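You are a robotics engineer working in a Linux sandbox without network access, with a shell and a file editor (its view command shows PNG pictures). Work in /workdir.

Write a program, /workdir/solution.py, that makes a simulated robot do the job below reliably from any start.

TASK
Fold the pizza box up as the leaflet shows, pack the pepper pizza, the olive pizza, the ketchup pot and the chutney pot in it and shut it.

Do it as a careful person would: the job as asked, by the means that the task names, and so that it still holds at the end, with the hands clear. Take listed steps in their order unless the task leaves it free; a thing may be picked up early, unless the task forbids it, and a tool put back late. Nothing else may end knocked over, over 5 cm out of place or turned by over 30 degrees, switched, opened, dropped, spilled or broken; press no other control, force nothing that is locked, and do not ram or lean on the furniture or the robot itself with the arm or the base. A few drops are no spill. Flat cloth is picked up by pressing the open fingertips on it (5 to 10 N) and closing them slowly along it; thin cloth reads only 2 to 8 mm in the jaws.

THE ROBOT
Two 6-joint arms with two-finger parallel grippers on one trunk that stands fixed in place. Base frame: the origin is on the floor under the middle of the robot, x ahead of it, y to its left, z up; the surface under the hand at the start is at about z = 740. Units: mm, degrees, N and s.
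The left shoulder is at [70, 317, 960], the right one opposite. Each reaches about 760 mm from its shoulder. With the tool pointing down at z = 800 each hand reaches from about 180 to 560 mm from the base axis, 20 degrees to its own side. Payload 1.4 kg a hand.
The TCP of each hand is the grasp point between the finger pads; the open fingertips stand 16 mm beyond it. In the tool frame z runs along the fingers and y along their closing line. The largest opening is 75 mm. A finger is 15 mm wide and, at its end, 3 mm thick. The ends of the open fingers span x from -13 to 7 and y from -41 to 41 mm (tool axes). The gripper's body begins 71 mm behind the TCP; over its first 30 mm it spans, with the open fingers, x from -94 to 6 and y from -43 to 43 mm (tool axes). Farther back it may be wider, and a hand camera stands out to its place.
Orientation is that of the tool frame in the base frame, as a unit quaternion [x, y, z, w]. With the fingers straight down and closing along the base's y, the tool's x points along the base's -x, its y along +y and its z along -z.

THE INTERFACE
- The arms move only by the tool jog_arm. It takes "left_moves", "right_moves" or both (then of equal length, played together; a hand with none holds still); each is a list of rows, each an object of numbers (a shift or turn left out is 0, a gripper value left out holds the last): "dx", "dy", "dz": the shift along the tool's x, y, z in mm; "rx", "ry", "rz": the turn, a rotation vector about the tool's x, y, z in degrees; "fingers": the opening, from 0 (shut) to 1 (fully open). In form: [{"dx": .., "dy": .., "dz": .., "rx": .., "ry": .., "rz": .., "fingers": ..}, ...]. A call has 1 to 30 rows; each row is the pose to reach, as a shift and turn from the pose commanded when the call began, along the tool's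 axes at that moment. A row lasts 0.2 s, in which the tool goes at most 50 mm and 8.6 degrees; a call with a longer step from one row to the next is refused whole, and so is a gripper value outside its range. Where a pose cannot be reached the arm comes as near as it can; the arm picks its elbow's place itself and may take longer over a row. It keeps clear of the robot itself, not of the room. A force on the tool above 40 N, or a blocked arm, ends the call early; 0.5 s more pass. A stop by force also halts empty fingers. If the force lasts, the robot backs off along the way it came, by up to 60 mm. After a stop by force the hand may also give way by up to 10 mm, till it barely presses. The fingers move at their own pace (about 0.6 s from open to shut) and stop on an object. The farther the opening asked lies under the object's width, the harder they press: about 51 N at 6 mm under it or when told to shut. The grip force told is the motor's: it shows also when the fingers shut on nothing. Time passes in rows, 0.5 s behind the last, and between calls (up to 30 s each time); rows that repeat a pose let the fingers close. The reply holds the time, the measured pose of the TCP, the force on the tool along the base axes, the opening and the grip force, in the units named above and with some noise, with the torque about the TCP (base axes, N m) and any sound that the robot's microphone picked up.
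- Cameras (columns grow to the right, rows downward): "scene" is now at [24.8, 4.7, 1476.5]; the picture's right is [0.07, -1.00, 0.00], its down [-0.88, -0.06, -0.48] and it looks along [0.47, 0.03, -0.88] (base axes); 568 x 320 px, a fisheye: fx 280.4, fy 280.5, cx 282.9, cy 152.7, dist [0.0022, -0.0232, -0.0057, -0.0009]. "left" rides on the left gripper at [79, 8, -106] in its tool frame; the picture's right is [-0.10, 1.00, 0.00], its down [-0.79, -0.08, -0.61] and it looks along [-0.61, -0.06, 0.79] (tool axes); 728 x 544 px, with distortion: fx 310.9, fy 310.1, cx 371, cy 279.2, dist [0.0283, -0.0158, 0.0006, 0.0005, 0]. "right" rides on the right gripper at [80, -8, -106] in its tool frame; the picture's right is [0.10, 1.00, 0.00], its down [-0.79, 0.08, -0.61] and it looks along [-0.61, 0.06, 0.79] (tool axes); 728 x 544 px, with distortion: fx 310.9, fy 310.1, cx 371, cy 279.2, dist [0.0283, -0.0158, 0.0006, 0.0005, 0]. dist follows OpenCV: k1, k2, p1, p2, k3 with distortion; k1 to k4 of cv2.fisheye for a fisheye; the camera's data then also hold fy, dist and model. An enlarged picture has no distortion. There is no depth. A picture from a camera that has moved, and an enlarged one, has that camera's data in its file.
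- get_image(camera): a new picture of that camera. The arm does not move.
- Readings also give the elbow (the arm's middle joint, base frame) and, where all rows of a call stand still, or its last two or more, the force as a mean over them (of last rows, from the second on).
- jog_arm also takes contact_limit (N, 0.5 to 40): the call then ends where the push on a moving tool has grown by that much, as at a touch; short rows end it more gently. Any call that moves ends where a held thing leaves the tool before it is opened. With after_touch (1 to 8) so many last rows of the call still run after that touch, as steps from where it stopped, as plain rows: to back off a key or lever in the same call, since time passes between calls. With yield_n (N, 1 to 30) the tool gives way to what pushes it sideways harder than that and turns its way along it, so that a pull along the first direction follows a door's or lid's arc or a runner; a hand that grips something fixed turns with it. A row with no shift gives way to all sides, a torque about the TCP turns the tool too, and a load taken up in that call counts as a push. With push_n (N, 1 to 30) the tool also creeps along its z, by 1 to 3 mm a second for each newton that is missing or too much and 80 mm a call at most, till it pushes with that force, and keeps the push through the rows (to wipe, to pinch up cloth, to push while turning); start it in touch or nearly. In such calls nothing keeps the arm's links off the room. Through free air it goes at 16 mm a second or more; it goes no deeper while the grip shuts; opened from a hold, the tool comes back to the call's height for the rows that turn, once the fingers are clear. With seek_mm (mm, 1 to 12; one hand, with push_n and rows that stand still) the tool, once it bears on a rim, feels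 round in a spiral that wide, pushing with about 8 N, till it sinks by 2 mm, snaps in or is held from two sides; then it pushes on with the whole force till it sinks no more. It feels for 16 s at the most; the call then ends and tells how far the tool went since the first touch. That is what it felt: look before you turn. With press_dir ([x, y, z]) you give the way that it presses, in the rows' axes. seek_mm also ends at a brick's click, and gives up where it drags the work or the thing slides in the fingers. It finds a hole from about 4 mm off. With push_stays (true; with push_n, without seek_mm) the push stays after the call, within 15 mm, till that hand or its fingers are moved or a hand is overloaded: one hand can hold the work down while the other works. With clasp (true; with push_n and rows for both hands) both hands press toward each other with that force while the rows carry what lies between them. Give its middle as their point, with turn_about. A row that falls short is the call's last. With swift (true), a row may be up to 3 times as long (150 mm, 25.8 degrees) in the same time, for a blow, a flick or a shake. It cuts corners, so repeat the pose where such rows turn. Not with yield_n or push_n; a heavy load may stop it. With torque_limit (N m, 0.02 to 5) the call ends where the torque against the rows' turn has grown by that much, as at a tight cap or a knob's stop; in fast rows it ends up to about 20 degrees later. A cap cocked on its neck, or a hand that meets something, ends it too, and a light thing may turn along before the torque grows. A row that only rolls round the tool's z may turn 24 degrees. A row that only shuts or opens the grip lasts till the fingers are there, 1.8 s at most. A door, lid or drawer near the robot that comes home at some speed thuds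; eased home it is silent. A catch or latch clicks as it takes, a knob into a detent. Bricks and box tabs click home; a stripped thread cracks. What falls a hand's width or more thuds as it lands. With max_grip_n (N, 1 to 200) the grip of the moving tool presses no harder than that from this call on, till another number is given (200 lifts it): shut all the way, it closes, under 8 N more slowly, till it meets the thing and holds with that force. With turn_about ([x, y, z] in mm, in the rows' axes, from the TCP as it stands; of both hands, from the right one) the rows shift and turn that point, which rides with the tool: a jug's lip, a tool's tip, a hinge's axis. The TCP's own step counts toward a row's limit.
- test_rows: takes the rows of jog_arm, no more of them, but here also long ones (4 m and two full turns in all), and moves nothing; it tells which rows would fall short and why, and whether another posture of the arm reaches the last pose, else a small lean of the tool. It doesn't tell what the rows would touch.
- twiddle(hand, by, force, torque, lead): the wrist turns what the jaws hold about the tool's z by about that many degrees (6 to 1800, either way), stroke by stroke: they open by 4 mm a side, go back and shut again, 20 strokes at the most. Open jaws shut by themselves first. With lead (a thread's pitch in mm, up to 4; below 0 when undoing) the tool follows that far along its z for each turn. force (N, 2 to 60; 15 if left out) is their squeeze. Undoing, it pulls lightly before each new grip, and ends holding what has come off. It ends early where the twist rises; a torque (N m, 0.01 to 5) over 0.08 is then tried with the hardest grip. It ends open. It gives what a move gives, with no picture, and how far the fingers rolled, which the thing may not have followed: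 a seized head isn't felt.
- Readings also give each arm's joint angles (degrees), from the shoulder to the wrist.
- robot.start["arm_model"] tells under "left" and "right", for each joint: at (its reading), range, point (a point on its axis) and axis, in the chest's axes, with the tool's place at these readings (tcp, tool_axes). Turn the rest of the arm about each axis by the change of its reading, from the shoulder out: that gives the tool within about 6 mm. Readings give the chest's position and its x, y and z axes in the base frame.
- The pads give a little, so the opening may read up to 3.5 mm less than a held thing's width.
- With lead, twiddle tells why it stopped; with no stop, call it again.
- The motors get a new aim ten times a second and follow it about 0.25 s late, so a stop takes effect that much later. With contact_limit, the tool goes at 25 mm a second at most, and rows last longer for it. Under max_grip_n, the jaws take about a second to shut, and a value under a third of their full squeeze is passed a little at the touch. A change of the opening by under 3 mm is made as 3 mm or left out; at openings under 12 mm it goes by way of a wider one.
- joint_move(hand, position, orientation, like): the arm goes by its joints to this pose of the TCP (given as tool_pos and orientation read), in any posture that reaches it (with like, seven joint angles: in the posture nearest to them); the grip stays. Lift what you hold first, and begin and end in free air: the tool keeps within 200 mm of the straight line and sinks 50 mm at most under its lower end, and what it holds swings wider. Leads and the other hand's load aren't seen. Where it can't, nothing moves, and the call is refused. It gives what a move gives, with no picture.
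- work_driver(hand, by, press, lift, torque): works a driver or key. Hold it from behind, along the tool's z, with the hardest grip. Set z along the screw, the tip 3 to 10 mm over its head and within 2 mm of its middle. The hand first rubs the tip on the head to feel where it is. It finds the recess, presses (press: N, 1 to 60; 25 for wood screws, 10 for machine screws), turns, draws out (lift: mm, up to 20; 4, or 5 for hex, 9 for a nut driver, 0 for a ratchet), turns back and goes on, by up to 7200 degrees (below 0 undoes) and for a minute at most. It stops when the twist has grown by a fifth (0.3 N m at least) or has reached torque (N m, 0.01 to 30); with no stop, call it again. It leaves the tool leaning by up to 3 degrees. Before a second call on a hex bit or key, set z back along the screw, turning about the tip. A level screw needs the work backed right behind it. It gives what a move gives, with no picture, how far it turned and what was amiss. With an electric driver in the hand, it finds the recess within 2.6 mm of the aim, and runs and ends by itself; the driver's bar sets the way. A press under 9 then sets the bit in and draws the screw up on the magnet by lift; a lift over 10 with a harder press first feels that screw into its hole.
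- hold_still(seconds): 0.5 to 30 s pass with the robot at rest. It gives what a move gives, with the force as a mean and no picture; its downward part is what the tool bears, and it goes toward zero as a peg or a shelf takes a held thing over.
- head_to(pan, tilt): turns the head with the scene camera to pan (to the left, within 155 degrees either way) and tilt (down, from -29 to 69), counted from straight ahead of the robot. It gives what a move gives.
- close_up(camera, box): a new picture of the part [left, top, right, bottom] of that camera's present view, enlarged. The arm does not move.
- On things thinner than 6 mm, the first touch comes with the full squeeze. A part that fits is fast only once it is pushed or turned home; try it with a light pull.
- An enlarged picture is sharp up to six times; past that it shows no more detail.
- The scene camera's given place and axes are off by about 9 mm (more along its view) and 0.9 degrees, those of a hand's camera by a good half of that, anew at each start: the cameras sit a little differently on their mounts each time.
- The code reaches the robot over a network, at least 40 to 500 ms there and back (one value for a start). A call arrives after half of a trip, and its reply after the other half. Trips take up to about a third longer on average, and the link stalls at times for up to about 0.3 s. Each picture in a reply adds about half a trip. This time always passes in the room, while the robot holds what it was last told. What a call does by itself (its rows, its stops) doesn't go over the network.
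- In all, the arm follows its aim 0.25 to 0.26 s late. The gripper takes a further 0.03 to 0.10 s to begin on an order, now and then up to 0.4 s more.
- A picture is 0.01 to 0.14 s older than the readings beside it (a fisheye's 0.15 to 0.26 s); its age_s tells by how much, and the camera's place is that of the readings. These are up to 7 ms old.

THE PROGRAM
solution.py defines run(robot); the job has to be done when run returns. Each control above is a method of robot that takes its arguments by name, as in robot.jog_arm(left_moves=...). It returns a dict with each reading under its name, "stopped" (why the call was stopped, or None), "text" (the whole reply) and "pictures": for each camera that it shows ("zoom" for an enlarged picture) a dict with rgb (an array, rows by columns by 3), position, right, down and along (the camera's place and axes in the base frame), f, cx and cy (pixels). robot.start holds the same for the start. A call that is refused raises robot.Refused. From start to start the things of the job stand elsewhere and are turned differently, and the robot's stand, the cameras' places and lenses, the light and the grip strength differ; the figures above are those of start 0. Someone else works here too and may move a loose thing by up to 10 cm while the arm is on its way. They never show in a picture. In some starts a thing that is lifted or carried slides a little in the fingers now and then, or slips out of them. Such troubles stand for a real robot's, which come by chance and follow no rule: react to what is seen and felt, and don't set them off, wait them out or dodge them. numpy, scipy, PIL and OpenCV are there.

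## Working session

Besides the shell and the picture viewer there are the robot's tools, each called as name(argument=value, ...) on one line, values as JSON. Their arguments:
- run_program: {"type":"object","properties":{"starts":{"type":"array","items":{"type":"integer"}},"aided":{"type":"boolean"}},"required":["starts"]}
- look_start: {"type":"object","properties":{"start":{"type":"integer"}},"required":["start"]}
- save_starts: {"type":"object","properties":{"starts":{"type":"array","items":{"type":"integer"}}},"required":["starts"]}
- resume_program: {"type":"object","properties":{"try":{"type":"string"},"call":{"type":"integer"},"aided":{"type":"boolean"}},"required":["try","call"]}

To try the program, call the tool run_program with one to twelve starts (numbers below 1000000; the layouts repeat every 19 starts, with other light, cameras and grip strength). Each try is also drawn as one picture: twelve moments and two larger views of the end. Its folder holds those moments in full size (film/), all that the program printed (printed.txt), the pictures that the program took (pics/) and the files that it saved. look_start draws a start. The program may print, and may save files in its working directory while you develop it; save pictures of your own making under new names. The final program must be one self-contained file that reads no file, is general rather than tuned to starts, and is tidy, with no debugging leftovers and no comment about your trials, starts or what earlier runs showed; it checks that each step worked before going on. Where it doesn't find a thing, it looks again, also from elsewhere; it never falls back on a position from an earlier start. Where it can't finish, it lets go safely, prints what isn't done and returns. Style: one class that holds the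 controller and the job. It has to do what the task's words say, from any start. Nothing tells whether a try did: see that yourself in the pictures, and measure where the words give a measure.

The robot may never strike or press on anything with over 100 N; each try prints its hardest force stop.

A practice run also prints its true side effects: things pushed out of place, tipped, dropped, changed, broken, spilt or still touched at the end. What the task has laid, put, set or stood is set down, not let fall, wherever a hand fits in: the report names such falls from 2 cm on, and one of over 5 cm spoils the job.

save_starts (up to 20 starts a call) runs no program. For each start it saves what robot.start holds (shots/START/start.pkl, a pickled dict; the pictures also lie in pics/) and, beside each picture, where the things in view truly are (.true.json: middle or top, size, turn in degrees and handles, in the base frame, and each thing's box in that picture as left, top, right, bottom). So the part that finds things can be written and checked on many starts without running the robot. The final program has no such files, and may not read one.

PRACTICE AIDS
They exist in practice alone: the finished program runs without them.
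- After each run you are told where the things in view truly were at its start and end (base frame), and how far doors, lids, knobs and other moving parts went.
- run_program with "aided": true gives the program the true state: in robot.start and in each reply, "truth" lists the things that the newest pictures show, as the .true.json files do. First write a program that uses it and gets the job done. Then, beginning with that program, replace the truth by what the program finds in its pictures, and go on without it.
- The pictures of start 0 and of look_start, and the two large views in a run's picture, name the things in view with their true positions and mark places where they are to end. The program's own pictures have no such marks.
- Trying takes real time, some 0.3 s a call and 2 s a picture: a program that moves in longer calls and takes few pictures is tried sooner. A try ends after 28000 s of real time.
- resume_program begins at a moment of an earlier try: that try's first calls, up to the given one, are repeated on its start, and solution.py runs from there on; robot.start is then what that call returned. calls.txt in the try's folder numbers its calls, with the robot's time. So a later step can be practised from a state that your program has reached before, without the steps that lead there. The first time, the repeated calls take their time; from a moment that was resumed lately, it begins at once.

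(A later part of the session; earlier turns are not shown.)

```bash
cd /workdir; ls; wc -l src/*; cat mk.sh
```

```text
__pycache__
dev
mk.sh
pics
runs
shots
solution.py
src
src_ctx10
src_ctx11
src_ctx12
src_ctx13
src_ctx13a
src_ctx8
src_ctx9
start0
tmp
   175 src/a_head.py
   326 src/b_arm.py
    98 src/c1_pictures.py
   148 src/c2_survey.py
   143 src/c3_calibrate.py
    99 src/c4_box.py
    88 src/d_plan.py
   198 src/e_fold.py
   131 src/f_straddle.py
   119 src/g_slide.py
   206 src/h_pack.py
   181 src/i_shut.py
   329 src/j_job.py
    46 src/x_dev.py
  2287 total
#!/bin/bash
# mk.sh experiment.py [state.pkl] : builds a development solution.py
cd /workdir; cat src/[a-w]*.py src/x_dev.py dev/base1.py > solution.py
if [ -n "$2" ]; then python -c "
import base64,zlib,sys; print('BLOB=%r'%base64.b64encode(zlib.compress(open('$2','rb').read())).decode())" >> solution.py; else echo "BLOB=None" >> solution.py; fi
cat $1 >> solution.py; python -m py_compile solution.py
```

```bash
cd /workdir; cat src/a_head.py src/b_arm.py
```

```text
"""Folds a pizza box from its flat blank, packs two pizzas and two pots into it and shuts it.

Lengths are mm and angles degrees. The box frame has its origin on the table under the middle of the
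base, x toward the box's right side, y toward its lid and z up.
"""
import collections
import itertools
import re

import cv2
import numpy as np
from scipy.ndimage import grey_erosion, map_coordinates
from scipy.optimize import least_squares
from scipy.spatial.transform import Rotation

HANDS = ('left', 'right')
OTHER = {'left': 'right', 'right': 'left'}
TABLE = 740.0
X, Y, Z = np.eye(3)

# The arms: six joints each, the left one mirrored.
MIRROR = {'left': -1, 'right': 1}
JOINT_MIN = np.array([-148.0, -88, 24, -88, 2, -118])
JOINT_MAX = np.array([173.0, 118, 175, 88, 178, 118])
STIFFNESS = np.array([300.0, 380, 300, 13, 14, 11])  # N m / rad
UPPER_ARM, FOREARM, WRIST, ELBOW_BEND = 264.0, 252.3, 73.8, 13.77
WRIST_TO_TCP = np.array([44.0, 0, 166.5])
OPEN, TIP = 75.0, 16.0
PARKED = np.array([-75.0, 0, 95, 85, 90, 0])
PLATFORM = np.array([[-120.0, -395, 797], [167, 395, 885]])
# Balls that fill a finger (x, y beyond its pad, z, radius) and the rest of the hand (x, y, z, radius).
FINGER_BALLS = np.array([[0, 3, 0, 4], [-18, 3, 0, 4], [-2, 7, -19, 8], [-36, 7, -19, 8], [-8, 14, -44, 14],
                         [-40, 14, -44, 14], [-72, 14, -44, 14], [-15, 16, -66, 20], [-72, 16, -66, 20.0]])
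HAND_BALLS = np.array([[-44, 0, -88, 45], [-44, 0, -125, 38], [-44, 0, -166, 42], [82, 0, -115, 26],
                       [42, 0, -125, 16], [5, 0, -130, 16.0]])
LINK_RADII = np.array([46.0, 40, 42, 38, 38, 40, 48, 52, 45, 45])


def mirrored(outline):
    return [(-x, y) for x, y in outline[::-1]]


def symmetric(half):
    return half + mirrored(half)


# The blank. Each panel: its parent, a point on its crease, the axis it folds about, its outline.
PANELS = {
    'base': (None, None, None, symmetric([(101.6, -96.6), (101.6, 96.6)])),
    'front wall': ('base', (0, -96.6), -X, symmetric([(102.4, -146.6), (102.4, -96.6)])),
    'wall top': ('front wall', (0, -146.6), -X, symmetric([(98, -153.3), (98, -146.6)])),
    'inner wall': ('wall top', (0, -153.3), -X, symmetric(
        [(37.6, -199.3), (40.7, -202.6), (71.2, -202.6), (73.7, -199.3), (94.9, -199.3), (97.7, -153.3)])),
    'back wall': ('base', (0, 96.6), X, symmetric([(101.5, 96.6), (101.5, 146.7)])),
    'lid': ('back wall', (0, 146.7), X, symmetric([(97.1, 146.7), (97.1, 329.5)])),
    'flap': ('lid', (0, 329.5), X, symmetric([(92, 329.5), (80.3, 371.4)])),
}
SIDES = {'right': 1, 'left': -1}
for _side, _sign in SIDES.items():
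    _flip = list if _sign > 0 else mirrored
    PANELS.update({
        f'{_side} side': ('base', (_sign * 101.6, 0), -_sign * Y, _flip(
            [(101.6, -93.1), (151.5, -93.1), (151.5, 93.1), (101.6, 93.1)])),
        f'{_side} front ear': (f'{_side} side', (0, -93.1), -X, _flip(
            [(104.8, -93.1), (104.8, -151.8), (138.3, -151.8), (148.8, -133), (148.8, -93.1)])),
        f'{_side} back ear': (f'{_side} side', (0, 93.1), X, _flip(
            [(105, 93.1), (149.2, 93.1), (149.2, 130), (139.3, 149.5), (105, 149.5)])),
        f'{_side} wing': ('lid', (_sign * 97.1, 0), -_sign * Y, _flip(
            [(97.1, 153), (104.8, 154.2), (112.9, 159.3), (122, 168.8), (131.2, 182), (139.3, 198.3),
             (139.3, 306), (97.1, 322.8)])),
    })
SLOT = [(37.2, -92), (74.5, -92), (74.5, -87), (37.2, -87)]
CARD = 3.0
# How far each kind of panel is overbent, the angle at which it should then rest, and the least that will do.
BENDS = {'side': (166, 87, 84), 'flap': (116, 54, 42), 'wing': (170, 94, 92)}
# The angles that the front wall holds once its tabs are in their slots.
LOCKED = {'front wall': 90, 'wall top': 84, 'inner wall': 96, 'left front ear': 90, 'right front ear': 90, 'left side': 90, 'right side': 90}
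# The steepest tilt of a hand that stands on the card.
TILT = 38.0
# What goes into the box, and where; the tray that it comes on.
PLACES = {'pepper pizza': (-24, 42), 'olive pizza': (-24, -30), 'ketchup pot': (59, 42), 'chutney pot': (59, -30)}
SIZES = {'pizza': (114, 52, 22), 'pot': (46, 46, 32), 'tray': (150, 300, 14)}
FLOOR = 4.0
TRIES = 7
# The least likeness by which a pizza or a pot is known in a picture.
LIKENESS = 0.3
LEANS = range(-30, 31, 10)
# The room that the folded box takes with its lid laid back.
OPEN_BOX = np.array([[-104.0, -99, 0], [104, 360, 53]])
# What has to lie on the table.
BORNE = np.array([[-50, -50, 0], [50, -50, 0], [-50, 100, 0], [50, 100, 0], [0, 300, 0.0]])


def vec(*values):
    return np.array(values, float)


def unit(v):
    return v / (np.linalg.norm(v, axis=-1, keepdims=True) + 1e-12)


def turn(vector):
    """Rotation matrices of rotation vectors in degrees."""
    v = np.radians(np.asarray(vector, float))
    return Rotation.from_rotvec(v.reshape(-1, 3)).as_matrix().reshape(v.shape + (3,))


def turn_vector(matrix):
    return np.degrees(Rotation.from_matrix(matrix.reshape(-1, 3, 3)).as_rotvec()).reshape(matrix.shape[:-1])


def about(axis, angle):
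    """Rotation matrices about the axis number 0, 1 or 2."""
    a = np.radians(angle)
    m = np.zeros(np.shape(a) + (3, 3))
    i, j = (axis + 1) % 3, (axis + 2) % 3
    m[..., axis, axis] = 1
    m[..., i, i] = m[..., j, j] = np.cos(a)
    m[..., j, i] = np.sin(a)
    m[..., i, j] = -m[..., j, i]
    return m


def apply(matrix, v):
    return (matrix @ np.asarray(v, float)[..., None])[..., 0]


def cos_sin(angle):
    return np.cos(np.radians(angle)), np.sin(np.radians(angle))


def inside(outline, points):
    a = np.asarray(outline, float)
    b = np.roll(a, -1, 0)
    x, y = points[..., :1], points[..., 1:2]
    crossing = a[:, 0] + (y - a[:, 1]) * (b[:, 0] - a[:, 0]) / (b[:, 1] - a[:, 1] + 1e-12)
    return (((a[:, 1] > y) != (b[:, 1] > y)) & (x < crossing)).sum(-1) % 2 == 1


def box_distance(points, low, high):
    """Signed distance from an upright box."""
    d = np.maximum(low - points, points - high)
    return np.linalg.norm(np.maximum(d, 0), axis=-1) + np.minimum(d.max(-1), 0)


class Trouble(Exception):
    """A step did not work out."""


class PizzaBoxJob:
    """The controller of both arms and the job."""

    def __init__(self, robot):
        self.robot = robot
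        self.reading = robot.start
        self.aim = {hand: self.read_pose(hand) for hand in HANDS}
        self.heard = ''
        self.adrift = {hand: True for hand in HANDS}
        self.opening = {hand: OPEN for hand in HANDS}
        self.offsets = {camera: np.zeros(6) for camera in HANDS + ('scene',)}
        self.trim = {hand: np.zeros(6) for hand in HANDS}
        self.mounts = {camera: np.zeros(6) for camera in HANDS + ('scene',)}
        self.random = np.random.default_rng(0)
        self.palette = {}
        self.overview = self.table = self.box = None
        self.angles = {name: 0.0 for name in PANELS if name != 'base'}
        self.doubts = {name: 0.0 for name in self.angles}
        self.locked, self.home, self.undone = False, None, ['find the blank']
        self.tries = collections.Counter()
        self.obstacles = {}
        self.things = {}
        self.borders = self.border_points()
        self.rim = [column[self.borders[3] == 0] for column in self.borders[:3]]
        self.outlines = [np.vstack([np.linspace(a, b, 1 + int(np.linalg.norm(a - b) / 40), endpoint=False) for a, b in zip(outline, np.roll(outline, -1, 0))])
                         for outline in (np.array(panel[3]) for panel in PANELS.values())]

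    # ---------------------------------------------------------------- kinematics

    @staticmethod
    def chain(hand, q):
        """The TCP, the tool's axes, and the shoulder, elbow, wrist and roll joints at the joint angles q."""
        s = MIRROR[hand]
        frame = about(2, s * q[..., 0])
        joints = [vec(60, -300 * s, 960) + 20 * frame[..., 0]]
        pitches = np.cumsum(q[..., 1:4], -1) - [0, ELBOW_BEND, 0]
        for i, length in enumerate((UPPER_ARM, FOREARM, WRIST)):
            link = frame @ about(1, pitches[..., i])
            joints.append(joints[-1] + length * link[..., 2])
        axes = link @ about(0, s * (q[..., 4] - 90)) @ about(2, s * q[..., 5])
        return joints[-1] + axes @ WRIST_TO_TCP, axes, joints

    @staticmethod
    def solve(hand, position, axes):
        """The joint angles for a pose of the TCP; out of reach, the arm is stretched toward it."""
        s = MIRROR[hand]
        w = position - axes @ WRIST_TO_TCP - vec(60, -300 * s, 960)
        swing = np.degrees(np.arctan2(w[..., 1], w[..., 0]))
        m = about(2, -swing) @ axes
        pitch = np.degrees(np.arctan2(m[..., 0, 2], m[..., 2, 2])) % 360
        yaw = np.degrees(np.arcsin(np.clip(-m[..., 1, 2], -1, 1)))
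        n = about(0, -yaw) @ about(1, -pitch) @ m
        roll = np.degrees(np.arctan2(n[..., 1, 0], n[..., 0, 0]))
        c, sn = cos_sin(pitch)
        r, z = np.hypot(w[..., 0], w[..., 1]) - 20 - WRIST * sn, w[..., 2] - WRIST * c
        bend = np.arccos(np.clip((r * r + z * z - UPPER_ARM ** 2 - FOREARM ** 2) / (2 * UPPER_ARM * FOREARM), -1, 1))
        shoulder = np.degrees(np.arctan2(r, z) - np.arctan2(FOREARM * np.sin(bend), UPPER_ARM + FOREARM * np.cos(bend)))
        elbow = np.degrees(bend) + ELBOW_BEND
        return np.stack([s * swing, shoulder, elbow, pitch - shoulder - elbow, 90 + s * yaw, s * roll], -1)

    def joint_margin(self, hand, q):
        q = q - self.offsets[hand]
        return np.minimum(q - JOINT_MIN, JOINT_MAX - q).min(-1)

    def read_pose(self, hand):
        return vec(*self.reading[hand + '_tool_pos']), Rotation.from_quat(self.reading[hand + '_orientation']).as_matrix()

    def joints(self, hand):
        """The true joint angles, by the readings and the calibration."""
        return self.solve(hand, *self.read_pose(hand)) + self.offsets[hand]

    def aimed_joints(self, hand):
        return self.solve(hand, *self.aim[hand]) + self.offsets[hand] - self.trim[hand]

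    def pose(self, hand):
        return self.chain(hand, self.joints(hand))[:2]

    def force(self, hand):
        return vec(*self.reading[hand + '_contact_force'])

    def spring(self, hand, q, point, force):
        """How far the soft joints must be aimed past q for a point of the tool to push with this force."""
        position, axes, _ = self.chain(hand, q + np.vstack([np.zeros(6), 0.01 * np.eye(6)]))
        moved = position + axes @ point
        torque = (moved[1:] - moved[0]) @ force / np.radians(0.01) / 1000
        return np.clip(np.degrees(torque / STIFFNESS), -9.5, 9.5)

    # ---------------------------------------------------------------- motion

    def call(self, control, **arguments):
        reply = getattr(self.robot, control)(**arguments)
        if 'left_tool_pos' in reply:
            self.reading = reply
        self.heard += str(reply.get('heard', ''))
        return reply

    def play(self, paths, **options):
        """Plays rows of true joint angles and opening (7 numbers each), for one hand or for both together.
        Gives why it ended early, or None, and the number of rows that are done."""
        count = max(len(path) for path in paths.values())
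        for first in range(0, count, 30):
            moves, ends = {}, {}
            for hand, path in paths.items():
                rows = np.asarray(path)[np.minimum(np.arange(first, min(first + 30, count)), len(path) - 1)]
                position, axes, _ = self.chain(hand, rows[:, :6] - self.offsets[hand] + self.trim[hand])
                origin, frame = self.aim[hand]
                values = np.c_[(position - origin) @ frame, turn_vector(frame.T @ axes), np.clip(rows[:, 6] / OPEN, 0, 1)]
                moves[hand + '_moves'] = [dict(zip(('dx', 'dy', 'dz', 'rx', 'ry', 'rz', 'fingers'), row))
                                          for row in values.tolist()]
                ends[hand] = (position[-1], axes[-1]), rows[-1, 6]
                self.adrift[hand] |= np.diff(np.r_[self.opening[hand], rows[:, 6]]).max() > 0.5
            reply = self.call('jog_arm', **moves, **options)
            short = [f'{key}: {reply[key]}' for key in reply if 'hand out of reach' in key]
            stopped = reply['stopped'] or ''.join(short)
            for hand, (aim, opening) in ends.items():
                self.aim[hand] = self.read_pose(hand) if stopped else aim
                self.opening[hand] = opening
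                self.adrift[hand] |= bool(short)
            if stopped:
                row = re.search(r'row (\d+)', stopped)
                return stopped, first + (int(row[1]) if row else 0)
        return None, count

    def anchor(self, hand):
        """Makes sure of the commanded pose, from which the rows count: letting go of a thing shifts it."""
        if not self.adrift[hand]:
            return
        position, axes = self.read_pose(hand)
        try:
            self.call('joint_move', hand=hand, position=position.tolist(), like=self.reading[hand + '_joint angles'],
                      orientation=Rotation.from_matrix(axes).as_quat().tolist())
            self.adrift[hand], self.aim[hand] = False, (position, axes)
        except self.robot.Refused:
            pass

    def rows_through(self, hand, waypoints, step=45.0, spin=8.0):
        """Rows from the present aim through the waypoints, straight in the joints between them."""
        rows = [np.r_[self.aimed_joints(hand), self.opening[hand]]]
        for waypoint in waypoints:
            for count in itertools.count(1):
                part = np.linspace(rows[-1], waypoint, count + 1)
                position, axes, _ = self.chain(hand, part[:, :6])
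                turns = np.linalg.norm(turn_vector(axes[:-1].transpose(0, 2, 1) @ axes[1:]), axis=1)
                if np.linalg.norm(np.diff(position, axis=0), axis=1).max() <= step and turns.max() <= spin:
                    break
            rows += list(part[1:])
        return rows[1:]

    def waypoint(self, hand, place, axes, opening=None, finger=0, force=(0, 0, 0)):
        """Joint angles and opening that put a fingertip (-1, 1, or 0 for between them) at a place, pushing."""
        opening = self.opening[hand] if opening is None else opening
        point = vec(0, finger * opening / 2, TIP)
        q = self.solve(hand, place - axes @ point, axes)
        return np.r_[q + self.spring(hand, q, point, vec(*force)), opening]

    def fingertip(self, hand, finger=0):
        position, axes = self.pose(hand)
        return position + axes @ vec(0, finger * self.reading[hand + '_grip_width'] / 2, TIP)

    def move(self, waypoints, step=12.0, rest=0, holding=False, **options):
        """Moves each hand through its waypoints; a stop by force is trouble. Tells whether a hold has lasted."""
        paths = {hand: self.rows_through(hand, points, step) for hand, points in waypoints.items()}
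        paths = {hand: path + path[-1:] * rest for hand, path in paths.items()}
        for _ in range(5):
            stopped, done = self.play(paths, **options)
            if not stopped or holding and 'left the tool' in stopped:
                return not stopped
            if 'left the tool' not in stopped and 'out of reach' not in stopped:
                break
            paths = {hand: self.rows_through(hand, path[done:] or path[-1:]) for hand, path in paths.items()}
        raise Trouble(f'the arm was stopped: {stopped}')

    def bear_down(self, hand, row, finger, force):
        """Trims the aim till the fingertip presses down with this force."""
        for _ in range(3):
            lacking = force - self.force(hand)[2]
            if abs(lacking) < 3.5:
                break
            self.trim[hand] = self.trim[hand] + self.spring(hand, row[:6], vec(0, finger * row[6] / 2, TIP), -np.clip(lacking, -10, 10) * Z)
            self.move({hand: [row]})

    def settle(self, hand, goal, step=20.0):
        """Goes to a waypoint in free air and trims the aim till the joints have got there."""
        self.anchor(hand)
        self.move({hand: [goal]}, step)
        for _ in range(6):
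            lacking = goal[:6] - self.joints(hand)
            self.trace(hand, lacking, self.chain(hand, goal[:6])[0] - self.pose(hand)[0])
            if np.linalg.norm(self.chain(hand, goal[:6])[0] - self.pose(hand)[0]) < 1.5 and abs(lacking).max() < 1.2:
                break
            self.trim[hand] = np.clip(self.trim[hand] + 0.8 * lacking, -3, 3)
            self.move({hand: [goal]})

    # ---------------------------------------------------------------- keeping clear

    @staticmethod
    def hand_balls(opening):
        fingers = FINGER_BALLS + [0, opening / 2, 0, 0]
        return np.vstack([fingers, fingers * [1, -1, 1, 1], HAND_BALLS])

    def arm_balls(self, hand, q, opening):
        """Middles and radii of balls that fill the hand and the arm."""
        position, axes, (shoulder, elbow, wrist, roll) = self.chain(hand, q)
        balls = self.hand_balls(opening)
        across = unit(np.cross(wrist - elbow, elbow - shoulder))
        knee = elbow + 58 * np.cross(across, wrist - elbow) / FOREARM + 14 * (wrist - elbow) / FOREARM
        links = [roll + 66 * np.cross(across, roll - wrist) / WRIST, (wrist + roll) / 2, wrist, 0.75 * wrist + 0.25 * knee,
                 (wrist + knee) / 2, 0.25 * wrist + 0.75 * knee, knee, elbow, (2 * elbow + shoulder) / 3, (elbow + 2 * shoulder) / 3]
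        middles = position[..., None, :] + balls[:, :3] @ np.swapaxes(axes, -1, -2)
        return np.concatenate([middles, np.stack(links, -2)], -2), np.r_[balls[:, 3], LINK_RADII]

    def room_distance(self, points):
        """Distance from the platform, the leaflet and whatever else stands on the table."""
        distance = box_distance(points, *PLATFORM)
        for origin, yaw, low, high, lean in self.obstacles.values():
            local = (points - origin) @ about(2, yaw)
            d = box_distance(local, low, high)
            if lean:
                c, s = cos_sin(lean)
                d = np.maximum(d, local[..., 2] * s - (local[..., 1] - low[1]) * c)
            distance = np.minimum(distance, d)
        return distance

    def things_distance(self, points, skip=(), things=None):
        """Distance from the tray, the pizzas and the pots."""
        distance = np.full(points.shape[:-1], 1e3)
        for name, pose in (self.things if things is None else things).items():
            if name not in skip:
                size = vec(*SIZES[name.split()[-1]])
                origin, frame = self.box_frame(pose)
                local = (points - origin) @ frame
                if name.endswith('pot'):
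                    local[..., 0], local[..., 1] = np.hypot(local[..., 0], local[..., 1]), 0
                distance = np.minimum(distance, box_distance(local, size * [-0.5, -0.5, 0], size * [0.5, 0.5, 1] + FLOOR * Z * (name != 'tray')))
        return distance

    def card_distance(self, points, angles, skip=()):
        """Distance of points in the box frame from the box's panels."""
        distance = np.full(points.shape[:-1], 1e3)
        for name, (axes, shift) in self.panel_frames(angles).items():
            if name not in skip:
                outline = np.array(PANELS[name][3])
                low, high = np.r_[outline.min(0), 0], np.r_[outline.max(0), CARD]
                distance = np.minimum(distance, box_distance((points - shift) @ axes, low, high))
        return distance

    @staticmethod
    def gap(first, second):
        """The least distance between two sets of balls."""
        a, ra, b, rb = (np.float32(part) for part in (*first, *second))
        squares = (a * a).sum(-1)[..., :, None] + (b * b).sum(-1)[..., None, :] - 2 * a @ np.swapaxes(b, -1, -2)
        return (np.sqrt(np.maximum(squares, 0)) - ra[:, None] - rb).min((-1, -2))

    def clearance(self, hand, q, opening):
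        """How far the arm stays from everything at these joint angles, beyond what the other arm needs."""
        middles, radii = self.arm_balls(hand, q, opening)
        other = self.arm_balls(OTHER[hand], self.joints(OTHER[hand]), self.opening[OTHER[hand]])
        distance = np.minimum(self.room_distance(middles), np.minimum(self.things_distance(middles), middles[..., 2] - TABLE) - 12)
        if self.box is None:
            distance = np.minimum(distance, middles[..., 2] - TABLE - 100)
        else:
            distance = np.minimum(distance, self.card_distance(self.in_box(middles), self.angles) - 12)
        return np.minimum((distance - radii).min(-1), self.gap((middles, radii), other) - 25)

    def route(self, hand, goal, opening):
        """Waypoints through free air to the goal's joint angles."""
        ends = np.array([self.aimed_joints(hand), goal])
        width = max(opening, self.opening[hand])
        at_ends = self.clearance(hand, ends, width)
        places = self.chain(hand, ends)[0]
        even = np.linspace(0, 1, 10)[1:]
        shares = np.array([even ** 1.7, even, even, 1 - (1 - even) ** 1.7])[..., None]

        def shortfalls(vias):
            corners = np.concatenate([np.tile(ends[0], (len(vias), 1, 1)), vias, np.tile(goal, (len(vias), 1, 1))], 1)
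            steps = np.diff(corners, axis=1)
            q = corners[:, :-1, None] + steps[:, :, None] * shares
            away = np.linalg.norm(self.chain(hand, q)[0][..., None, :] - places, axis=-1)
            wanted = np.minimum((at_ends - 3 + 0.2 * away).min(-1), 30)
            return np.maximum(wanted - self.clearance(hand, q, width), 0), np.linalg.norm(steps, axis=-1)

        best = ends[0] + (goal - ends[0]) * vec(0.2, 0.5, 0.8)[:, None]
        if shortfalls(best[None])[0].max() == 0:
            return [goal]
        for number in range(24):
            noise = self.random.normal(size=(30, 3, 6)) + self.random.normal(size=(30, 1, 6))
            vias = best + noise * [8, 10, 12, 14, 10, 10] * self.random.uniform(0.1, 1.3, (30, 1, 1))
            vias[0], vias[1:8, :, 1] = best, vias[1:8, :, 1] - (15 if number == 0 else 0)
            vias = np.clip(vias, JOINT_MIN + self.offsets[hand] + 4, JOINT_MAX + self.offsets[hand] - 4)
            lacking, lengths = shortfalls(vias)
            worst = lacking.max((1, 2))
            chosen = np.argmin(30 * worst + (lacking.mean(2) * lengths).sum(1) + lengths.sum(1))
            best = vias[chosen]
            if worst[chosen] < number / 4:
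                break
        if worst[chosen] > 20:
            raise Trouble(f'no free way for the {hand} arm')
        return list(best) + [goal]

    def travel(self, hand, goal, rest=0):
        """Goes through free air to a waypoint."""
        self.trim[hand] = np.zeros(6)
        self.anchor(hand)
        self.move({hand: [np.r_[q, goal[6]] for q in self.route(hand, goal[:6], goal[6])]}, 45, rest)

    def park(self, *hands):
        for hand in hands:
            if abs(self.aimed_joints(hand) - PARKED).max() > 8:
                self.travel(hand, np.r_[PARKED, OPEN])

    # ---------------------------------------------------------------- the box's shape

    def box_frame(self, box=None):
        """The origin and axes of a pose on the table: x, y, turn and, where a hand has seen it so, height."""
        box = self.box if box is None else box
        return np.concatenate([box[..., :2], TABLE + box[..., 3:].sum(-1, keepdims=True)], -1), about(2, box[..., 2])

    def in_box(self, points):
        origin, axes = self.box_frame()
        return (points - origin) @ axes

    def in_room(self, points):
        origin, axes = self.box_frame()
        return origin + np.asarray(points, float) @ axes.T

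    @staticmethod
    def panel_frames(angles):
        """For each panel, the turn and shift that take it from the flat blank to its folded place."""
        shape = np.shape(angles['lid'])
        frames = {'base': (np.tile(np.eye(3), shape + (1, 1)), np.zeros(shape + (3,)))}
        for name, (parent, crease, axis, _) in PANELS.items():
            if parent:
                axes, shift = frames[parent]
                pivot, fold = vec(*crease, CARD / 2), about(abs(axis).argmax(), axis.sum() * angles[name])
                frames[name] = axes @ fold, shift + apply(axes, pivot - fold @ pivot)
        return frames

    @staticmethod
    def border_points(spacing=5.0):
        """Points round all panels of the flat blank: their panels, places and outward directions, and the panels
        whose creases they lie on (0 at a cut edge)."""
        borders = []
        loops = [(number, panel[3], 1) for number, panel in enumerate(PANELS.values())] + [(0, SLOT, -1), (0, mirrored(SLOT), -1)]
        for number, outline, sign in loops:
            for a, b in zip(np.array(outline), np.roll(outline, -1, 0)):
                count = max(1, int(np.linalg.norm(b - a) / spacing))
                points = a + (b - a) * (np.arange(count)[:, None] + 0.5) / count
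                normal = sign * unit(b - a)[::-1] * [1, -1]
                creases = np.max([inside(panel[3], points + 0.7 * normal) * (other != number) * max(other, number)
                                  for other, panel in enumerate(PANELS.values())], 0)
                borders += [(number, np.r_[point, CARD / 2], np.r_[normal, 0], crease) for point, crease in zip(points, creases)]
        return [np.array(column) for column in zip(*borders)]
```

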